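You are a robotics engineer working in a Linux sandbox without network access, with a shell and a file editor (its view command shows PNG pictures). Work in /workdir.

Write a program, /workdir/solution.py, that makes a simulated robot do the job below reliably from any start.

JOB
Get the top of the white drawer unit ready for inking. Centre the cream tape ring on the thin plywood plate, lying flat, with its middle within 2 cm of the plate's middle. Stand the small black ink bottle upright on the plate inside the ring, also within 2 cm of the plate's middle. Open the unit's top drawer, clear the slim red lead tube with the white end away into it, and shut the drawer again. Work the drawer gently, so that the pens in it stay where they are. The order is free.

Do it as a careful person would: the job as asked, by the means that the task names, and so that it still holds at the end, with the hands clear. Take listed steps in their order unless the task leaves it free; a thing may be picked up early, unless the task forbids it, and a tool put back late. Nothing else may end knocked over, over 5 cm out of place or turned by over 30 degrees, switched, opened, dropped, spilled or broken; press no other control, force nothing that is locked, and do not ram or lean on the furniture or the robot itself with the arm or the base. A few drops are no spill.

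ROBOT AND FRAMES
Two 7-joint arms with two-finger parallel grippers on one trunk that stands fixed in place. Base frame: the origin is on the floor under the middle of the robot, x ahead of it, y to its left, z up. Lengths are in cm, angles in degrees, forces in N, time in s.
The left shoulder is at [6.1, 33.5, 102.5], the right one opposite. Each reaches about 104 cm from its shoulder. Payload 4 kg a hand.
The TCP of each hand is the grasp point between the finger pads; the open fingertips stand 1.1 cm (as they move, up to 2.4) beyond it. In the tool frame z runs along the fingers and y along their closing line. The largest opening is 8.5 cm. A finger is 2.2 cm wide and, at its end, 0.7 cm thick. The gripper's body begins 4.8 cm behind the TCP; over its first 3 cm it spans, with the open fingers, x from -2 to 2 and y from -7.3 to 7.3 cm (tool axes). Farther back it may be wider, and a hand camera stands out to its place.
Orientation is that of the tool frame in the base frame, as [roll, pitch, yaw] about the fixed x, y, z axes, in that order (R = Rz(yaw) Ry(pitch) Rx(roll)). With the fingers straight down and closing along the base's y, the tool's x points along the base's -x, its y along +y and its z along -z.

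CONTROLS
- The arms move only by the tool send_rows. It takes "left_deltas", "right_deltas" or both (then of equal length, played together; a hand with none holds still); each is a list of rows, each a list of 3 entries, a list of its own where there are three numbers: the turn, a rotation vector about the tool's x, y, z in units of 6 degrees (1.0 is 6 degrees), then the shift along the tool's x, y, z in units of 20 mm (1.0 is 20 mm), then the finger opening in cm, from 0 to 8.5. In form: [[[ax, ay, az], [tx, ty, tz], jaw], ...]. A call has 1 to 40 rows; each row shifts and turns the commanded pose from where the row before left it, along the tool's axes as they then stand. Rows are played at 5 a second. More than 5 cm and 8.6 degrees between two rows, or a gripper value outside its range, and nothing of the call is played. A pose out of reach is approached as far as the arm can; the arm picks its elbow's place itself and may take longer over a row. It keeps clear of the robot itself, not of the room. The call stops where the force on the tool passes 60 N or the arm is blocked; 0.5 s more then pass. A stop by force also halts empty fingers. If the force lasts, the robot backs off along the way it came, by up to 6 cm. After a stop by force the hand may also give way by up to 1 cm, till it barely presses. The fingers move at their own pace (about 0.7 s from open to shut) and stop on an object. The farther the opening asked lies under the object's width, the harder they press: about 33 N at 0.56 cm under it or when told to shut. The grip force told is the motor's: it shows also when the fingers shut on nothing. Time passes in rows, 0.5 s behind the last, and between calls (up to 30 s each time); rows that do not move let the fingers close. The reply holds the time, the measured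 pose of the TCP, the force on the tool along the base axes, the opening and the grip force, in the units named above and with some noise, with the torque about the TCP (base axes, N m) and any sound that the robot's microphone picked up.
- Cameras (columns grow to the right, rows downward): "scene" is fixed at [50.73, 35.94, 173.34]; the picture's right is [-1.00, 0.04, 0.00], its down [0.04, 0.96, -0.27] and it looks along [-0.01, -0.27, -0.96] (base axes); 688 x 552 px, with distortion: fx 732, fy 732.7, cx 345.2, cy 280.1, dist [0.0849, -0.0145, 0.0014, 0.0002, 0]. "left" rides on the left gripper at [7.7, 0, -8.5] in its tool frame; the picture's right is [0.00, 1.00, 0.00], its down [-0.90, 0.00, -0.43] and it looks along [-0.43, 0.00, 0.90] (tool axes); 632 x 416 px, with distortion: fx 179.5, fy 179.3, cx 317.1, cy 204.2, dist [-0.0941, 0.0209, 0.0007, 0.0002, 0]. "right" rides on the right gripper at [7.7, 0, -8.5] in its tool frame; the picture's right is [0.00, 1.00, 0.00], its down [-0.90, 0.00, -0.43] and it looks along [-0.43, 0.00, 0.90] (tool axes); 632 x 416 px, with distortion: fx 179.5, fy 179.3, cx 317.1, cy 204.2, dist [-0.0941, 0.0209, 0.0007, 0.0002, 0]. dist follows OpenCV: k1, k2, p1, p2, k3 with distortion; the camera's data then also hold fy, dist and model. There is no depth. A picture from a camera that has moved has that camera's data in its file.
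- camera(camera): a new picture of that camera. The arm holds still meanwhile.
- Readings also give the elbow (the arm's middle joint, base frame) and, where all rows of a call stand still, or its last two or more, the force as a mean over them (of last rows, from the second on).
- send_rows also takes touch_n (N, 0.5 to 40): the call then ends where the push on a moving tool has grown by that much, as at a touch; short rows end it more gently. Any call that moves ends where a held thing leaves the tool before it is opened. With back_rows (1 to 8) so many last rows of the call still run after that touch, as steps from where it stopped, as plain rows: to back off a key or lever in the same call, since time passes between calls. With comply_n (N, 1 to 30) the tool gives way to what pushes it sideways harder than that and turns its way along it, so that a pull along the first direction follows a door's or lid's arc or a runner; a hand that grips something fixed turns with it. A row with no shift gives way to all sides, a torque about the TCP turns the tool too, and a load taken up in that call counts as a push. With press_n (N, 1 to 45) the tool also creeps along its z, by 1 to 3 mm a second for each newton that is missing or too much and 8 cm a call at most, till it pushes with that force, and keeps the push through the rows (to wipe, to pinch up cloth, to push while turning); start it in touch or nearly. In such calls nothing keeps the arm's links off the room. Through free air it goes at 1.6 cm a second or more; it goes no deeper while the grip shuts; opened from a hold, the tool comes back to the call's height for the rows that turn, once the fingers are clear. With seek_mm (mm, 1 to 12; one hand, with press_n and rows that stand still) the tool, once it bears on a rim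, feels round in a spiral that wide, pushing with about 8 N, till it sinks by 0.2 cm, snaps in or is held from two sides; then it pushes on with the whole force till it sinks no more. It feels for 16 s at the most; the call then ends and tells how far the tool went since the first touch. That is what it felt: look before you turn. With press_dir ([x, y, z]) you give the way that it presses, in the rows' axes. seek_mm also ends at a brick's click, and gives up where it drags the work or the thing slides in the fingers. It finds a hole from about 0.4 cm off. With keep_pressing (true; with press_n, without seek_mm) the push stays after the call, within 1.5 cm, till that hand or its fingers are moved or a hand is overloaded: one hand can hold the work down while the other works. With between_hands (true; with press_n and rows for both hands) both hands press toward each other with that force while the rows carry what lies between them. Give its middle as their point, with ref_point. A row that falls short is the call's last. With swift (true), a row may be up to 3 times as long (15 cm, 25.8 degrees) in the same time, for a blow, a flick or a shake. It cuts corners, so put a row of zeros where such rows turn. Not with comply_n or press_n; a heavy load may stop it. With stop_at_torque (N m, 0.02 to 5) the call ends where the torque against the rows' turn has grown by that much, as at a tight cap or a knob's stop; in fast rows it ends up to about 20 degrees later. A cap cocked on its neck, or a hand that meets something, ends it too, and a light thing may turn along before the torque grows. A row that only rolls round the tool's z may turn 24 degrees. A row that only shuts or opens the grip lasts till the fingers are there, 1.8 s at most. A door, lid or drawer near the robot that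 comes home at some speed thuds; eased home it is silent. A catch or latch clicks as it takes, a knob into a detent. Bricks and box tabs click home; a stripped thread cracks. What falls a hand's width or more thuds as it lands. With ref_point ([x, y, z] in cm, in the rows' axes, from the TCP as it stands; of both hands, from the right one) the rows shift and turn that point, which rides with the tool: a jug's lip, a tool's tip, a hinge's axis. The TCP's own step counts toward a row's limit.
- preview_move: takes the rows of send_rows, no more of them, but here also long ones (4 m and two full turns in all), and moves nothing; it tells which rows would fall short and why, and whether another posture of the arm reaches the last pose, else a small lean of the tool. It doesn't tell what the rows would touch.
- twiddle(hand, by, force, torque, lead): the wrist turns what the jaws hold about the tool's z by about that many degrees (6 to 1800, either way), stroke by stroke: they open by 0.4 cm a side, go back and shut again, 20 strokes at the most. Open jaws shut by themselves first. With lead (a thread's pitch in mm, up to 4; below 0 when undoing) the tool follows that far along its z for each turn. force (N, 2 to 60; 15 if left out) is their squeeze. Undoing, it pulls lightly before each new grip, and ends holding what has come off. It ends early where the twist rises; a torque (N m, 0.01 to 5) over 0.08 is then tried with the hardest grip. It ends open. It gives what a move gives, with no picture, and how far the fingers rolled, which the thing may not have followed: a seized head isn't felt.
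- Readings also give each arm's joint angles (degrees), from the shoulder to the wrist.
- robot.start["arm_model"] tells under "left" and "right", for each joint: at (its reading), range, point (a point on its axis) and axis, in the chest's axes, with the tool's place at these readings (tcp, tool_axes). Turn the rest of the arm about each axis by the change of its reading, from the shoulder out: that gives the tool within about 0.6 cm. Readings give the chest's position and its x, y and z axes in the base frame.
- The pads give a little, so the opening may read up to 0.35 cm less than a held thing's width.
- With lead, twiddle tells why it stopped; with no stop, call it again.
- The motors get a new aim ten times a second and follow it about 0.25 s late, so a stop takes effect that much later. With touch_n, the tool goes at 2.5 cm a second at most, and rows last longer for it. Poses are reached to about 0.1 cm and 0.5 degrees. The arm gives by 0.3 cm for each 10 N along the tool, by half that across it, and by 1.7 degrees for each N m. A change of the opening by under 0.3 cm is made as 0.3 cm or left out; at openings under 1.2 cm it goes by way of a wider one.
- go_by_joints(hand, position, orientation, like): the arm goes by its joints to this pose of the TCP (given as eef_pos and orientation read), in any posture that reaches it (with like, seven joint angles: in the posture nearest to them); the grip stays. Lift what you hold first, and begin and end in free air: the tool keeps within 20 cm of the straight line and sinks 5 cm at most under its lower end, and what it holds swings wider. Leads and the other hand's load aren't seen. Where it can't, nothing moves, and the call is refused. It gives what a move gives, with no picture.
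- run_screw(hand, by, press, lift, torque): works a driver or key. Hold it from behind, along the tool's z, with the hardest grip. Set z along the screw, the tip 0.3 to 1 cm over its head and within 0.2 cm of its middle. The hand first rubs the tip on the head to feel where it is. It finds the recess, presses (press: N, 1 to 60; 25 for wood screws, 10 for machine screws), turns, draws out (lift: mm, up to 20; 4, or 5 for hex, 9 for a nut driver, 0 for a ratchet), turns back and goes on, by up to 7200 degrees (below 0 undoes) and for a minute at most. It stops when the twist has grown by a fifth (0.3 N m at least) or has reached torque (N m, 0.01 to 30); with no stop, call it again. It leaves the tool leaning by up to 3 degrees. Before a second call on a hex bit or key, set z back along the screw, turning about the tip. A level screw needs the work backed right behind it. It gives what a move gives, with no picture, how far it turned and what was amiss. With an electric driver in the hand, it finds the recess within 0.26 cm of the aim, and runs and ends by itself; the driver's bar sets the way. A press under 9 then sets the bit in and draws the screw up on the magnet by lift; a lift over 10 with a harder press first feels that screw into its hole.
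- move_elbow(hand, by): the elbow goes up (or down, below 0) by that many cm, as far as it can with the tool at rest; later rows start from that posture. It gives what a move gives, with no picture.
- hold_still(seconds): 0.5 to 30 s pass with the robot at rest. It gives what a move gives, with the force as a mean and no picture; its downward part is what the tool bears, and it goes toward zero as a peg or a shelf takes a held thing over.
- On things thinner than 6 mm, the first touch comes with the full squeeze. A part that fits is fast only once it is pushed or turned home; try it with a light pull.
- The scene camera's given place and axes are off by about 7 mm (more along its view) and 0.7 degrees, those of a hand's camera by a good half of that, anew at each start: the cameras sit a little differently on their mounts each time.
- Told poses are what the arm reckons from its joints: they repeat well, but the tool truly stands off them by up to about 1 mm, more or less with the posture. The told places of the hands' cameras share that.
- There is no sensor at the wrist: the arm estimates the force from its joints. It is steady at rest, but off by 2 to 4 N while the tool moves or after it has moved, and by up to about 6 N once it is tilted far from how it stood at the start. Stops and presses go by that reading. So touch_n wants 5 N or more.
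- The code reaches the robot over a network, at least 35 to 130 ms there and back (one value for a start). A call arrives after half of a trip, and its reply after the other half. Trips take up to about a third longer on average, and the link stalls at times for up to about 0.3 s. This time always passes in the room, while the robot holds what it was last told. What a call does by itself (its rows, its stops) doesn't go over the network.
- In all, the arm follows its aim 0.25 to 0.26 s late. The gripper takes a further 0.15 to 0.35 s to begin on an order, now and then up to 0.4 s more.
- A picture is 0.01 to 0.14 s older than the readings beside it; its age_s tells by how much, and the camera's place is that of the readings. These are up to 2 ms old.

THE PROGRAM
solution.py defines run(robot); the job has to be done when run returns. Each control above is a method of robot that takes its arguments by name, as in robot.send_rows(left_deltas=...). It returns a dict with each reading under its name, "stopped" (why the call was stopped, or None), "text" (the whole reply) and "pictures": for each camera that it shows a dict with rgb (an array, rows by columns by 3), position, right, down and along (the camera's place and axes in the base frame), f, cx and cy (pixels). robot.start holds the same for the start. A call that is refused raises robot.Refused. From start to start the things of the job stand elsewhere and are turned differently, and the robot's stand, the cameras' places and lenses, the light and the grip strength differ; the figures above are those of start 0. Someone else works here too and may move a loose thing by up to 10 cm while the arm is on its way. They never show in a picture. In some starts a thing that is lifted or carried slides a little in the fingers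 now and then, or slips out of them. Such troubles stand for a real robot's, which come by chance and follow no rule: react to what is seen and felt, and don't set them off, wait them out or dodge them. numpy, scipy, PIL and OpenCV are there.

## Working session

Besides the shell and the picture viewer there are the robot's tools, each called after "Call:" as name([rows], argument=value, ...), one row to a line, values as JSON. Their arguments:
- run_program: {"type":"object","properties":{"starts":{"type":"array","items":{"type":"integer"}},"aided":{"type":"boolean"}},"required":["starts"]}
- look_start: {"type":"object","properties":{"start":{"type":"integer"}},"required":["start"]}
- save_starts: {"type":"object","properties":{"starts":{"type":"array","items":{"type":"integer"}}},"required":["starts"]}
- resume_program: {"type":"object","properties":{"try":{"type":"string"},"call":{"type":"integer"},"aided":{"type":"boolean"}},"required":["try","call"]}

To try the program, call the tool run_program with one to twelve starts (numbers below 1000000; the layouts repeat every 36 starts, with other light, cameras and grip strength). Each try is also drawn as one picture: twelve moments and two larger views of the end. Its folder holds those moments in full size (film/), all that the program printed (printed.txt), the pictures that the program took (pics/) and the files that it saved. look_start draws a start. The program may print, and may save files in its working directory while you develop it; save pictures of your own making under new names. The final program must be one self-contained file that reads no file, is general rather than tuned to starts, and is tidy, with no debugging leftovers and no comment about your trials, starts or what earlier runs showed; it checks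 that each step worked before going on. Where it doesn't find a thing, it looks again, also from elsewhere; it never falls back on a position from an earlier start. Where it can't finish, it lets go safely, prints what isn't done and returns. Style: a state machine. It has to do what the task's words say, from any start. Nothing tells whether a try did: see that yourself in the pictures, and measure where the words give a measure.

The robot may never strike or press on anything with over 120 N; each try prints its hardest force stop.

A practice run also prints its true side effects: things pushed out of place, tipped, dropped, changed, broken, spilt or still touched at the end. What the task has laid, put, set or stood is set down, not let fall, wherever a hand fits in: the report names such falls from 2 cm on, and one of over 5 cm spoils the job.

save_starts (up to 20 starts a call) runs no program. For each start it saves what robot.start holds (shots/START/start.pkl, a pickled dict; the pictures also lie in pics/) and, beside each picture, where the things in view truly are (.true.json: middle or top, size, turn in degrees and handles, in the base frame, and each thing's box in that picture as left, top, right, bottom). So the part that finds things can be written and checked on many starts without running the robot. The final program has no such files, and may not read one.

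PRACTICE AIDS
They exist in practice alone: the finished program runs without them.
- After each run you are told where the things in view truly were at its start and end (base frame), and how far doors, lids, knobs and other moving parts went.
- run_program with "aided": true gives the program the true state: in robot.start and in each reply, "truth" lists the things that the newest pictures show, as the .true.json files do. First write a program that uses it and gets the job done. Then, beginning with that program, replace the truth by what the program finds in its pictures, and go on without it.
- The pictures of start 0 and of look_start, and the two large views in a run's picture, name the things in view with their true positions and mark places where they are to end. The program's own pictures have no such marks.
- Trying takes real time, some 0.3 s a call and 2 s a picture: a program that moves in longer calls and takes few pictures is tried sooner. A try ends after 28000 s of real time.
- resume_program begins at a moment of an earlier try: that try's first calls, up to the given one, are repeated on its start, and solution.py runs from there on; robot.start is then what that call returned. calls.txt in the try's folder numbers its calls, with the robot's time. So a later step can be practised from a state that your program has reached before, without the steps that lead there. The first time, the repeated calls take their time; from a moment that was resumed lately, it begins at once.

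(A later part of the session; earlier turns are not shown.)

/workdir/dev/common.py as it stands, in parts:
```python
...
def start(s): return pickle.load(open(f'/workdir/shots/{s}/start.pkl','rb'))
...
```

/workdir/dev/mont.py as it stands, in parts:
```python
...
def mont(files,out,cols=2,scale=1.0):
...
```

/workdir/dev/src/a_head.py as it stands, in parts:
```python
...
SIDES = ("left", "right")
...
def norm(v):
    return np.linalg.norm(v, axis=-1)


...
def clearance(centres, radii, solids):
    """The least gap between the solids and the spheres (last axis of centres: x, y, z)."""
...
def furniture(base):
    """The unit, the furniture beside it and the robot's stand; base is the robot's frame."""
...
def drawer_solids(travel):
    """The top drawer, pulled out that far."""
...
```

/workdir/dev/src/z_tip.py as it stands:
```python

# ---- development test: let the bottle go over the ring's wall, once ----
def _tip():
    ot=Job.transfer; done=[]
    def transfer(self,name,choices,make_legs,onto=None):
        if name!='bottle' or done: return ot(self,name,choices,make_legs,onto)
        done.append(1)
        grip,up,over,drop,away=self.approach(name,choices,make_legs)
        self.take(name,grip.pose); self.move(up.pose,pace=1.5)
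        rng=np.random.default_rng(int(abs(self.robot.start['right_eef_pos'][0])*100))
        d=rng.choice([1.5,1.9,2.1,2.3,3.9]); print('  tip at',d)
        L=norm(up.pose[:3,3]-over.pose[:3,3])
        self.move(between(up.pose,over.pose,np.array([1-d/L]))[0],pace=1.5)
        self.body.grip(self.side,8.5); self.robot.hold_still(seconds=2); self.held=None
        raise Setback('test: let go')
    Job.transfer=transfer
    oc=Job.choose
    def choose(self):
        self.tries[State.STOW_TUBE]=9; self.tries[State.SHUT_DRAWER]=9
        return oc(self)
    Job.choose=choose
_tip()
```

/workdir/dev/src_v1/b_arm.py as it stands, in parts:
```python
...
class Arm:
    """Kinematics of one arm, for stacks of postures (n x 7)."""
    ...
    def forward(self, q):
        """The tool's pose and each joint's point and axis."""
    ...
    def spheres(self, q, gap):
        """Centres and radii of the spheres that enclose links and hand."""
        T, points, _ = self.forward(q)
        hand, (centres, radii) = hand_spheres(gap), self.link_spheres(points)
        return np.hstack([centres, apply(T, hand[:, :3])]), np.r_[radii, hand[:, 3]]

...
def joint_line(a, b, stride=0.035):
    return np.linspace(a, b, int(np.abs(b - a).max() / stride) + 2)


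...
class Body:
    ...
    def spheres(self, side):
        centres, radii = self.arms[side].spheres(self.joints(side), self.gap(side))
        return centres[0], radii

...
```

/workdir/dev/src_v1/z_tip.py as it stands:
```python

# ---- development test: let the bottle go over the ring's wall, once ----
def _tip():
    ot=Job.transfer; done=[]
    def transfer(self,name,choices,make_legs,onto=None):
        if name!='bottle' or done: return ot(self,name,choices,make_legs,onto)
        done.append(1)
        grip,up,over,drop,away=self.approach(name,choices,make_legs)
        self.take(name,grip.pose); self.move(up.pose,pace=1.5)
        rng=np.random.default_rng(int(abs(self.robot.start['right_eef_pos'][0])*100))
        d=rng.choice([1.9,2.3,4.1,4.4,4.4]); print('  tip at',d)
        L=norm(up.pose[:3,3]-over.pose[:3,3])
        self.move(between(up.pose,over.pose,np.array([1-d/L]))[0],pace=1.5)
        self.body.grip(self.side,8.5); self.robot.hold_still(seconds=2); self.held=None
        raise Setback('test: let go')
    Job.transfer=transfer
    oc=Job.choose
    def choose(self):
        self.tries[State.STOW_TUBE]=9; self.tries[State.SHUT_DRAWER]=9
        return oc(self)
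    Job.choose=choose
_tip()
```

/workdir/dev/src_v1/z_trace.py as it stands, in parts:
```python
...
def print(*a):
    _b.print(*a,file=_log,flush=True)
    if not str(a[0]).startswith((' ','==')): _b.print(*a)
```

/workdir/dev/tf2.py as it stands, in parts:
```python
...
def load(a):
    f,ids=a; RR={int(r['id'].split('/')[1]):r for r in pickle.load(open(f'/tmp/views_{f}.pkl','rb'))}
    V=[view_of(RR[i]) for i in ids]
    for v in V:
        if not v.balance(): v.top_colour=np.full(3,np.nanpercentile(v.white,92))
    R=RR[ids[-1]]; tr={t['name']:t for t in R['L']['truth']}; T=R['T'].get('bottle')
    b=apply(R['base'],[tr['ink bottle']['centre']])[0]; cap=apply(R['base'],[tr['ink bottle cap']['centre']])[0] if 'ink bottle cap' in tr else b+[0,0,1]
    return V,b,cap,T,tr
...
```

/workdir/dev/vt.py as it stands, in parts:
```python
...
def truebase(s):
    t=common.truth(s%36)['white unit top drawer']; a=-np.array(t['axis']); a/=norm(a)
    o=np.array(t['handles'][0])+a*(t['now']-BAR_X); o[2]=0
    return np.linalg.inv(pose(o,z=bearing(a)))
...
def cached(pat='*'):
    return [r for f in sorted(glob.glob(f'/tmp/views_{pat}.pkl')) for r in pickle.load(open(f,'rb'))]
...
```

```bash
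cd /workdir/dev; cat > tq2.py <<'E'
from vt import *
st=common.start(9); H=pickle.load(open('../runs/015_start9/hops.pkl','rb')); A={s:Arm(s,st) for s in SIDES}; B=truebase(9)
def sw(a,q):
    P=a.forward(q)[1][0]; s,e,w=P[1],P[3],P[5]; l=(w-s)/norm(w-s); o=e-s-((e-s)@l)*l; up=np.array([0,0,1])-l[2]*l; up/=norm(up)
    return np.degrees(np.arctan2(o@np.cross(l,up),o@up))
R=np.array([(i,sw(A[s],a),sw(A[s],g),sw(A[s],r),np.degrees(abs(r-g).max())) for i,(s,a,g,r,why,oq) in enumerate(H) if not why])
for r in R[np.argsort(abs(R[:,2]))][::-1][:60]: print('%d: %.0f>%.0f got %.0f'%tuple(r[:4]),end=' | ')
d=R[:,3]-R[:,2]; print(); print(np.histogram(d*np.sign(R[:,2]),[-99,-30,-15,-8,-5,-3,-1,1,3,5,8,99]))
print(np.histogram(d*np.sign(R[:,2]-R[:,1]),[-99,-30,-15,-8,-5,-3,-1,1,3,5,8,99]))
print(np.histogram(R[:,3]%15,15)[0],np.histogram(R[:,3]%10,10)[0])
# the least clearance on the way really taken
sol=furniture(B)+drawer_solids(.6)
for i,(s,a,g,r,why,oq) in enumerate(H):
    arm=A[s]; arm.base=B; c,rad=arm.spheres(joint_line(a,r),8.5); gs=[clearance(c,rad,[x]).min() for x in sol]
    if min(gs)<0.5: print(i,s,'solid',np.argmin(gs),'gap %.1f'%min(gs),'err %.0f'%np.degrees(abs(r-g).max()))
E
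python tq2.py; cat room.py | head -30; grep -o '"name": "[^"]*"' ../shots/*/pics/*.true.json | cut -d: -f3 | sort | uniq -c | sort -rn | grep -v " key" | head -40
```

```text
352: 113>120 got 118 | 333: -102>-114 got -51 | 353: 118>113 got 96 | 350: 104>113 got 113 | 229: 50>107 got 70 | 67: 88>106 got 76 | 62: 95>106 got 108 | 332: -92>-104 got -102 | 349: 89>103 got 104 | 63: 108>98 got 55 | 115: 77>97 got 96 | 382: -59>-96 got -97 | 328: -67>-96 got -91 | 61: 84>94 got 95 | 329: -91>-94 got -93 | 331: -74>-94 got -92 | 347: 85>90 got 91 | 348: 91>89 got 89 | 66: 63>88 got 88 | 327: -55>-87 got -67 | 358: 78>86 got 86 | 371: 4>85 got 14 | 346: 57>84 got 85 | 385: -70>-84 got -83 | 227: 49>84 got 84 | 355: 96>83 got 82 | 383: -97>-83 got -83 | 60: 56>82 got 84 | 116: 96>80 got 82 | 357: 63>78 got 78 | 316: -58>-75 got -75 | 222: 44>74 got 70 | 330: -93>-74 got -74 | 114: 14>72 got 77 | 68: 76>72 got 51 | 241: 38>70 got 68 | 65: 59>69 got 63 | 336: -35>-69 got -51 | 373: 28>68 got 74 | 223: 70>68 got 70 | 384: -83>-66 got -70 | 239: 54>64 got 62 | 48: 44>64 got 65 | 356: 82>63 got 63 | 381: -27>-62 got -59 | 64: 55>58 got 59 | 30: 20>58 got 51 | 315: -27>-57 got -58 | 345: 34>57 got 57 | 59: 36>57 got 56 | 326: -33>-57 got -55 | 32: 22>57 got 54 | 224: 70>56 got 56 | 238: 12>56 got 54 | 386: -83>-54 got -54 | 226: 37>50 got 49 | 380: -32>-50 got -27 | 228: 84>49 got 50 | 22: 39>48 got 53 | 49: 65>47 got 44 | 
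(array([  5,   5,   0,   7,  12,  85, 239,  58,  15,   6,   0]), array([-99, -30, -15,  -8,  -5,  -3,  -1,   1,   3,   5,   8,  99]))
(array([  4,   3,   0,   8,  19,  83, 239,  60,   8,   5,   3]), array([-99, -30, -15,  -8,  -5,  -3,  -1,   1,   3,   5,   8,  99]))
[35 21 35 23 23 23 25 29 26 32 32 28 28 35 37] [45 41 49 46 48 46 34 42 37 44]
from common import *
def R_(s,uv):
    c=start(s)['pictures']['scene'];R,o=hframe(s)
    return R.T@(c['position']-o),R.T@ray(c,[uv])[0]
def m(s,x,y):
    i=s%12; return s,((x-(i%4)*516)/0.75,(y-(i//4)*414)/0.75)
def T(name,l):
    p,e=tri([R_(*a) for a in l]);print(name,p.round(1),e)
T('pole top',[m(0,430,231),m(8,42,1106),m(11,1570,1139),m(12,74,69),m(13,993,175),m(21,566,932),m(22,1122,873),m(29,656,772),m(28,161,805),m(31,1615,500),m(30,1103,460)])
T('pole foot',[m(0,297,333),m(11,1757,1137),m(12,213,245),m(22,1127,1063),m(10,1210,1098),m(6,1236,680),m(28,232,727)])
T('FL corner',[m(0,312,265),m(1,830,175),m(2,1354,186),m(3,1817,191),m(4,205,581),m(5,708,592),m(9,838,1027),m(25,776,181),m(28,252,705)])
T('FR corner',[m(0,181,149),m(1,677,259),m(2,1201,245),m(3,1742,362),m(4,337,716),m(5,845,699),m(9,681,1042),m(25,773,370),m(28,276,524)])
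T('BL corner',[m(10,1157,878),m(21,674,855),m(22,1252,838),m(8,64,858)])
T('BR corner',[m(10,1275,853),m(22,1381,843),m(5,1012,483),m(6,1350,428),m(30,1400,446)])
T('board corner',[m(0,213,52),m(1,591,196),m(2,1132,177),m(7,1629,601),m(9,638,962),m(13,725,44),m(29,914,543)])
for s in range(36):
    R,o=hframe(s);st=start(s);t=truth(s)
    f=lambda p:(R.T@(np.array(p)-o)).round(1).tolist()
    print(s,'base',f([0,0,0])[:2],round(np.degrees(np.arctan2(R[1,0],R[0,0]))),'tube',f(t['lead tube']['centre'])[:2],round((t['lead tube']['yaw']-np.degrees(np.arctan2(R[1,0],R[0,0]))+90)%180-90),'L',f(st['left_eef_pos']),'Lel',f(st['left_elbow']),np.round(st['left_orientation']),np.round(st['right_orientation']))
print({k:f(v['centre']) for k,v in t.items()})
    111  "drafting tape"
    108  "white unit top drawer"
    108  "plywood blank"
    108  "lead tube"
    108  "ink bottle"
    105  "ink bottle cap"
     93  "folded drafting arm protractor head"
     69  "brochure"
     27  "folded drafting arm"
      9  "stair catalogue"
      9  "casement catalogue"
      6  "white unit second drawer"
      3  "stove catalogue"
      3  "sketch book"
      3  "rural architecture book"
      3  "magazine file"
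      3  "lettering machine write button"
      3  "ironwork catalogue"
```

View /workdir/runs/015_start9/film.png

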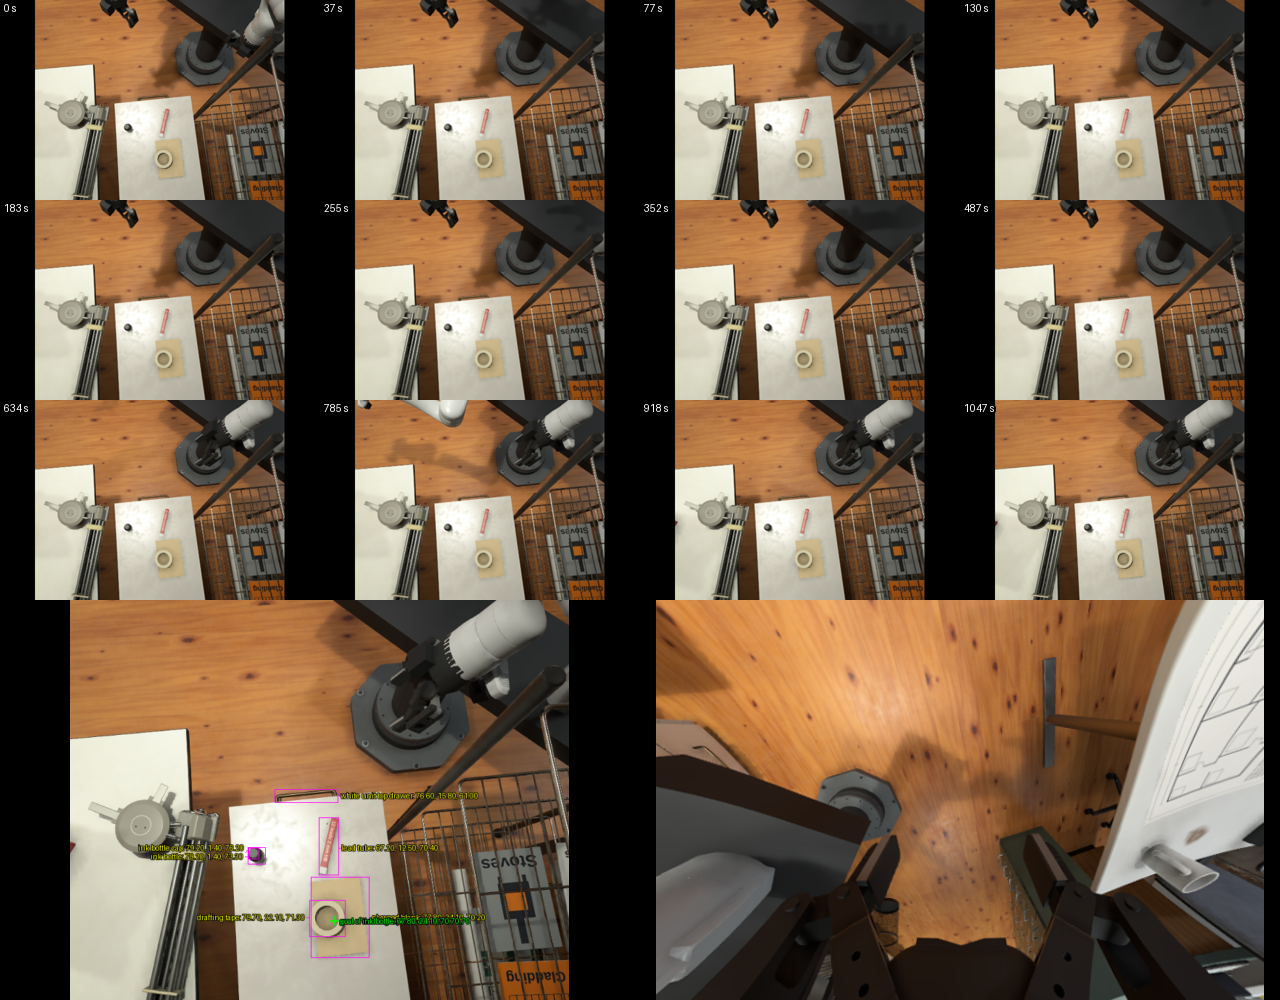

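```bash
cd /workdir/dev; cat > tv.py <<'E'
from vt import *
# hand views that look toward the right side of the unit, from the cached runs
best=[]
for r in cached():
    P=r['pose']; d=P[:3,2]
    t=np.array([20,-70,85])-P[:3,3]; c=d@t/norm(t)
    best.append((c,r))
best.sort(key=lambda x:-x[0]); ims=[]; keep=[]
for c,r in best:
    if all(norm(r['pose'][:3,3]-k['pose'][:3,3])>15 for k in keep):
        keep.append(r); im=np.ascontiguousarray(r['L']['pic']['rgb'][...,::-1]); cv2.putText(im,r['id']+str(r['pose'][:3,3].round()),(4,14),0,.5,(0,255,0),1); ims.append(im); print(r['id'],round(c,2),r['pose'][:3,3].round())
    if len(keep)==6: break
mont(ims,'m.png',2,1.4)
E
python tv.py
```

```text
1/4 0.73 [-38.   8.  68.]
66/3 0.68 [-11.  11.  73.]
16/2 0.6 [-2. 11. 91.]
60/9 0.39 [12.  5. 91.]
1/2 0.35 [18. -9. 99.]
48/39 0.34 [-13.  -0.  96.]
```

View /workdir/dev/m.png

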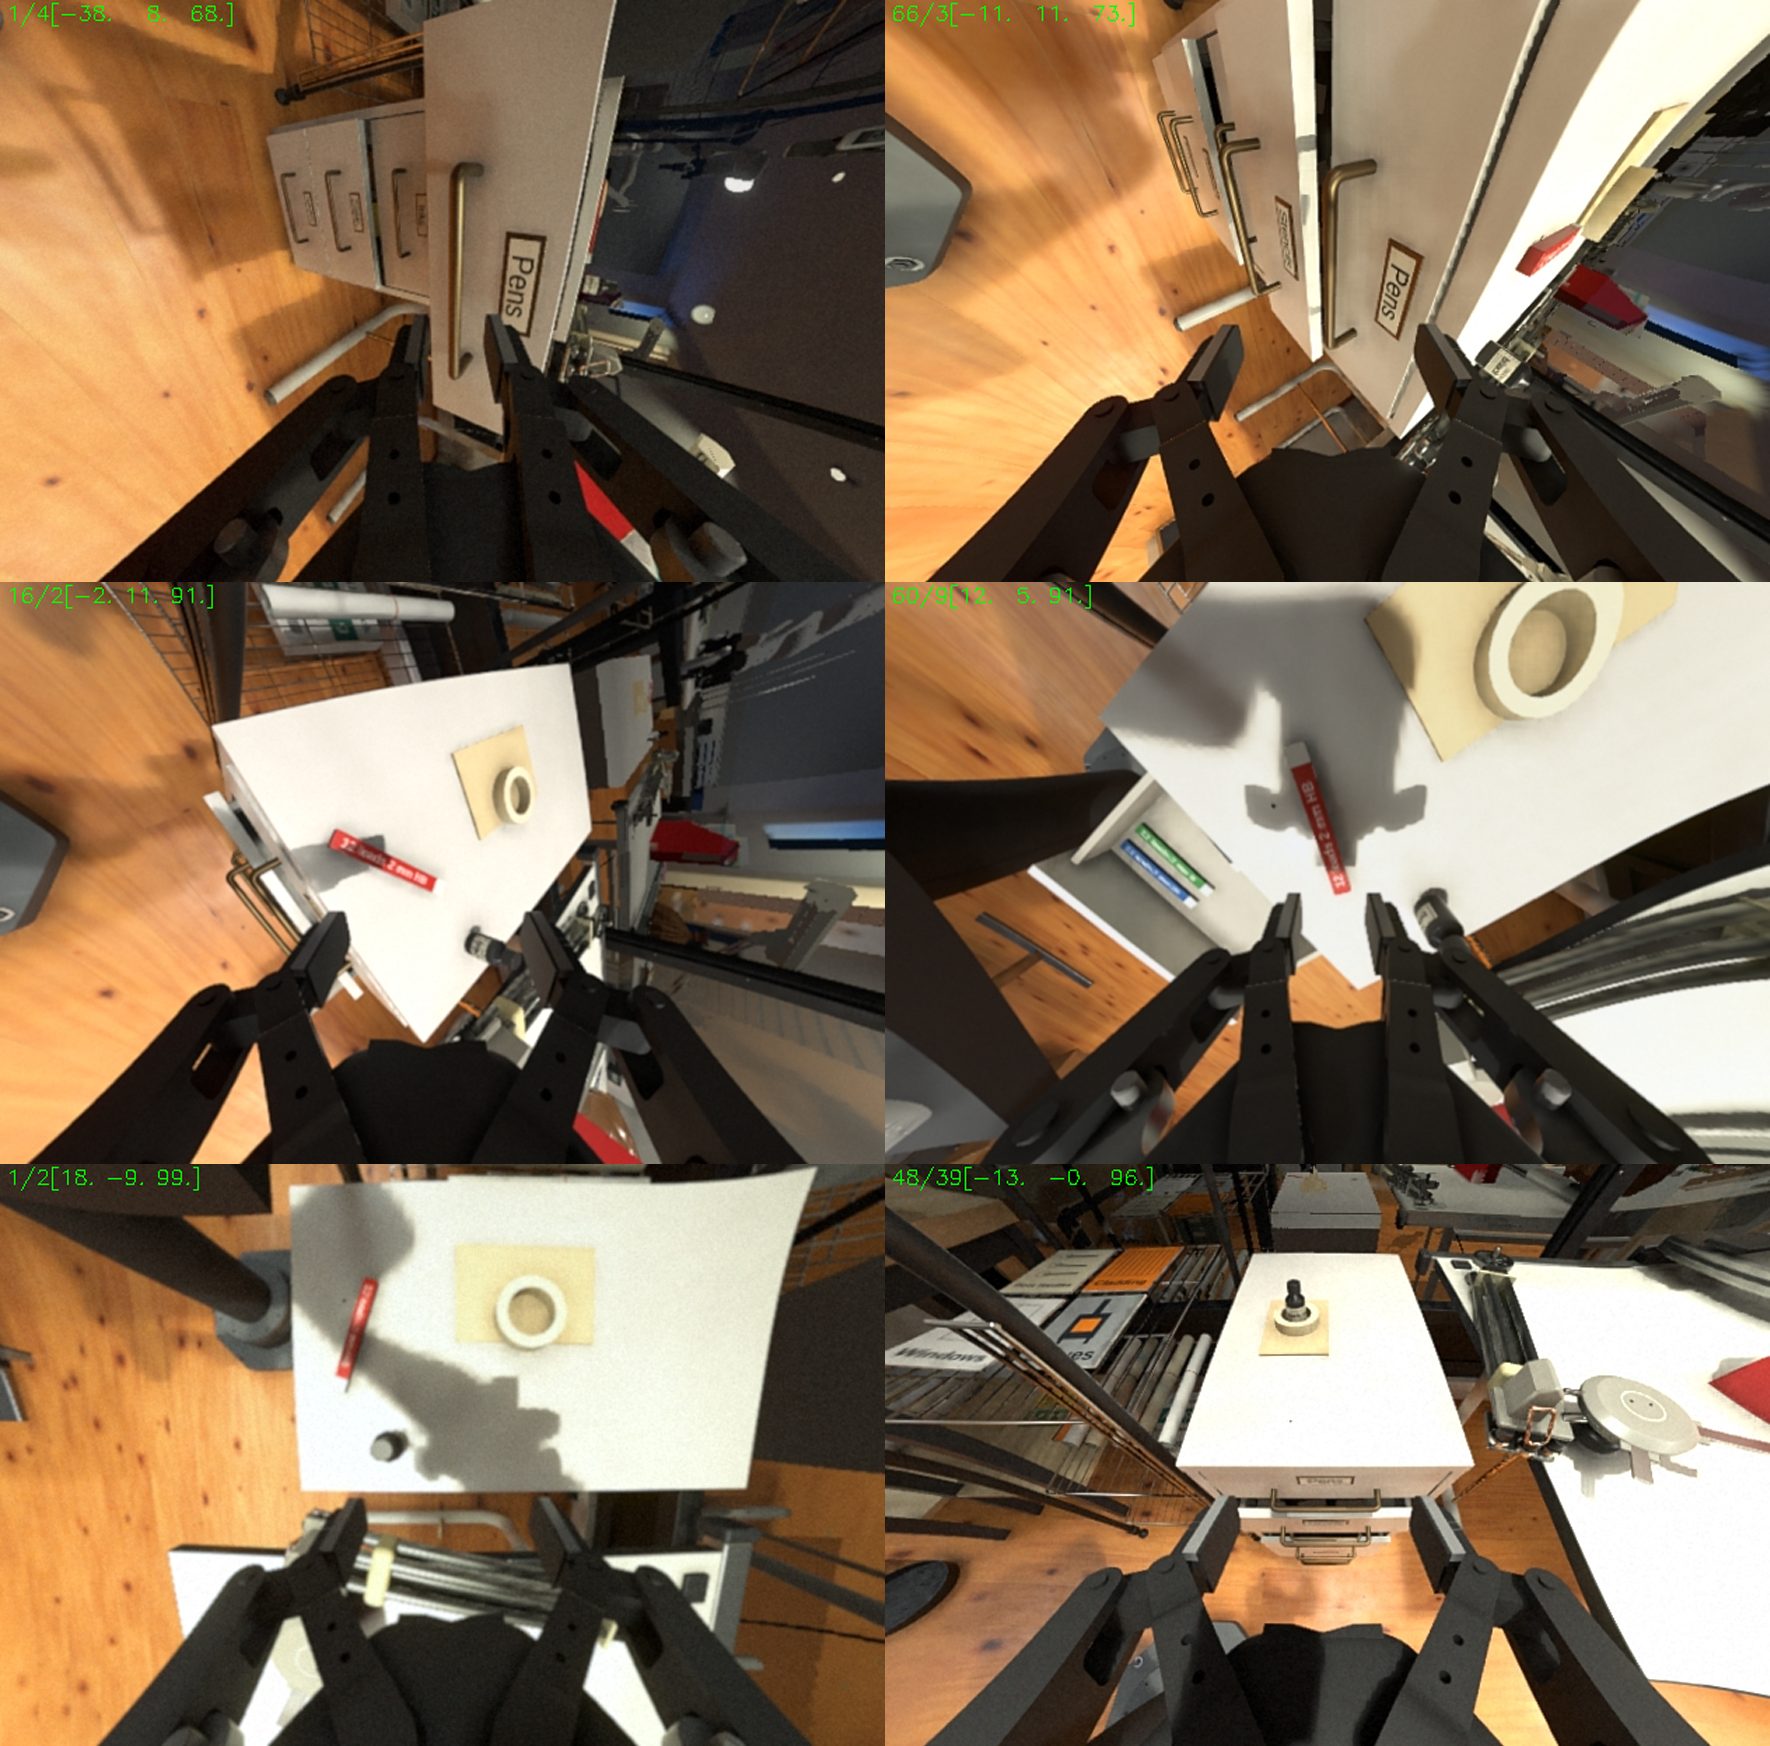

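```bash
cd /workdir/dev; cat build.sh; wc -l src/*; cat src/a_head.py
```

```text
#!/bin/bash
cd /workdir/dev/src
case $1 in
tip) cat a_head.py b_arm.py c_vision.py d_job.py z_trace.py z_dump.py z_tip.py > /workdir/solution.py;;
trace) cat a_head.py b_arm.py c_vision.py d_job.py z_trace.py z_dump.py > /workdir/solution.py;;
final) cat a_head.py b_arm.py c_vision.py d_job.py > /workdir/solution.py;;
esac
  154 src/a_head.py
  385 src/b_arm.py
  619 src/c_vision.py
  512 src/d_job.py
   29 src/z_aided.py
   56 src/z_dump.py
   27 src/z_hop.py
   22 src/z_tip.py
   33 src/z_trace.py
 1837 total
"""Get the top of the white drawer unit ready for inking.

A state machine (class Job) centres the tape ring on the plate, stands the ink bottle in
the ring and puts the red lead tube away in the top drawer. It finds the unit and the
things in its pictures, plans every stroke for whichever arm does it best, looks again
just before it grips and checks each step before the next.

Lengths are in cm and angles in degrees; joint angles are in radians. Places are in the
unit's frame: the origin is on the floor under the middle of the top's front edge, x runs
to the back, y to the left and z up.
"""
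import itertools
from collections import Counter, namedtuple
from enum import Enum, auto

import cv2
import numpy as np
from scipy.optimize import least_squares
from scipy.spatial.transform import Rotation

# ---------------------------------------------------------------------------- dimensions

TOP_Z, TOP_DEPTH, TOP_HALF_WIDTH = 70.0, 58.1, 18.0
BAR_X, BAR_Z, BAR_WIDTH, BAR_HALF_LENGTH = -2.7, 61.7, 0.9, 7.6     # handle of the shut drawer
FRONT_THICKNESS, FRONT_TOP_Z, FRONT_HALF_WIDTH = 1.8, 68.3, 16.0
FLOOR_Z, FLOOR_HALF_WIDTH, WALL_TOP_Z = 58.8, 14.2, 66.5            # inside the drawer
PLATE_LENGTH, PLATE_WIDTH, PLATE_HEIGHT = 16.0, 11.0, 0.4
RING_RADIUS, RING_BORE, RING_HEIGHT = 3.8, 2.6, 1.9
BOTTLE_RADIUS, BOTTLE_HEIGHT, CAP_RADIUS, LABEL_TOP = 1.6, 7.0, 1.02, 3.6
BOTTLE_PROFILE = [(1.55, 4.4), (CAP_RADIUS, 5.4), (CAP_RADIUS, 6.85)]       # radius, height
TUBE_RED, TUBE_WIDTH, TUBE_HEIGHT = 11.4, 1.6, 0.9
TUBE_LENGTH = TUBE_RED + 2 * 1.6        # with room for the white end on either side
FULL_GAP, PAD_HALF_WIDTH = 8.5, 1.1

DRAWER_TRAVEL = 22.0        # room for the tube and the hand that holds it
HOVER, NEAR = 9.0, 4.5      # the hand looks from these distances behind its grip
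SIDES = ("left", "right")


class Setback(Exception):
    """A step did not work; the state machine recovers and looks again."""


# ------------------------------------------------------------------------------ geometry

def pose(position=(0, 0, 0), **turns):
    """A 4 x 4 pose at the position, turned about its own axes in the order given."""
    T = np.eye(4)
    T[:3, 3] = position
    for axis, angle in turns.items():
        T[:3, :3] = T[:3, :3] @ Rotation.from_euler(axis, angle, degrees=True).as_matrix()
    return T


def tool_pose(position, heading, tilt):
    """Fingers tilted from straight down toward the heading, the camera on the far side."""
    return pose(position, z=heading, y=-tilt, x=180)


def raised(T, height):
    return pose((0, 0, height)) @ T


def backed(T, distance):
    return T @ pose((0, 0, -distance))


def apply(T, points):
    """Points (m x 3) carried by one pose or by each of a stack of poses."""
    return np.asarray(points) @ np.swapaxes(T[..., :3, :3], -1, -2) + T[..., None, :3, 3]


def offset(a, b):
    """The shift and the rotation vector (in a's axes) from pose a to pose b."""
    return b[:3, 3] - a[:3, 3], Rotation.from_matrix(a[:3, :3].T @ b[:3, :3]).as_rotvec(degrees=True)


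def between(a, b, shares):
    """Poses on the straight way from a to b."""
    shift, turn = offset(a, b)
    poses = np.tile(a, (len(shares), 1, 1))
    poses[:, :3, 3] += np.outer(shares, shift)
    poses[:, :3, :3] = a[:3, :3] @ Rotation.from_rotvec(np.outer(shares, turn), degrees=True).as_matrix()
    return poses


def norm(v):
    return np.linalg.norm(v, axis=-1)


def direction(heading):
    return np.stack([np.cos(np.radians(heading)), np.sin(np.radians(heading))], axis=-1)


def bearing(v):
    return np.degrees(np.arctan2(v[1], v[0]))


def grid(*axes):
    """All combinations of the axes' values, one in each row."""
    return np.stack(np.meshgrid(*axes, indexing="ij"), axis=-1).reshape(-1, len(axes))


def solid(xy, yaw, half_sizes, heights, rounding=0.0):
    """An upright prism: a rectangle, grown by the rounding, between two heights."""
    return [*xy[:2], *direction(yaw), *half_sizes, rounding, *heights]


def box(xs, ys, heights, rounding=0.0, frame=np.eye(4)):
    middle = apply(frame, [[np.mean(xs), np.mean(ys), 0]])[0]
    return solid(middle, bearing(frame[:, 0]), (np.ptp(xs) / 2, np.ptp(ys) / 2), heights, rounding)


def clearance(centres, radii, solids):
    """The least gap between the solids and the spheres (last axis of centres: x, y, z)."""
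    x, y, cos, sin, half_x, half_y, rounding, low, high = np.array(solids).T
    dx, dy, z = centres[..., :1] - x, centres[..., 1:2] - y, centres[..., 2:]
    u, v = np.abs(dx * cos + dy * sin) - half_x, np.abs(dy * cos - dx * sin) - half_y
    flat = np.hypot(np.maximum(u, 0), np.maximum(v, 0)) + np.minimum(np.maximum(u, v), 0) - rounding
    upright = np.maximum(low - z, z - high)
    gaps = np.hypot(np.maximum(flat, 0), np.maximum(upright, 0)) + np.minimum(np.maximum(flat, upright), 0)
    return (gaps.min(axis=-1) - radii).min(axis=-1)


def furniture(base):
    """The unit, the furniture beside it and the robot's stand; base is the robot's frame."""
    return [
        box((0, TOP_DEPTH), (-TOP_HALF_WIDTH, TOP_HALF_WIDTH), (0, TOP_Z)),
        box((-3.5, 0), (-16.5, 16.5), (0, 57.3)),                   # lower drawers, if ajar
        box((-7, 0), (-8.5, 8.5), (0, 52)),                         # their handles
        box((5.1, 65), (25.5, 70), (0, 135), rounding=1.7),         # wire rack with its posts
        box((5, 65), (45, 70), (0, 170)),                           # boxes on the rack
        box((-25, 65), (72, 150), (0, 84)),                         # desk beyond the rack
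        box((-21, 70), (-150, -27), (0, 72)),                       # drawing board
        box((-10, 70), (-150, -26), (0, 81)),                       # things on the board
        box((-1, 60), (-30, -19.3), (0, 81)),                       # drafting arm
        box((-16, 16), (-51, 51), (0, 75), frame=base),             # the robot's table
        box((-5, -5), (0, 0), (0, 200), rounding=5, frame=base),    # its mast
        box((-100, -30), (-150, 150), (0, 200), frame=base),        # unseen space behind it
        box((-200, 200), (-200, 200), (166, 200)),                  # and overhead
    ]


def drawer_solids(travel):
    """The top drawer, pulled out that far."""
    xs = (-travel, 0.0)
    return [
        box((-travel, FRONT_THICKNESS - travel), (-FRONT_HALF_WIDTH, FRONT_HALF_WIDTH), (57, FRONT_TOP_Z)),
        box(xs, (-FRONT_HALF_WIDTH, FRONT_HALF_WIDTH), (57, FLOOR_Z)),
        box(xs, (FLOOR_HALF_WIDTH, FRONT_HALF_WIDTH), (57, WALL_TOP_Z)),
        box(xs, (-FRONT_HALF_WIDTH, -FLOOR_HALF_WIDTH), (57, WALL_TOP_Z)),
    ]
```

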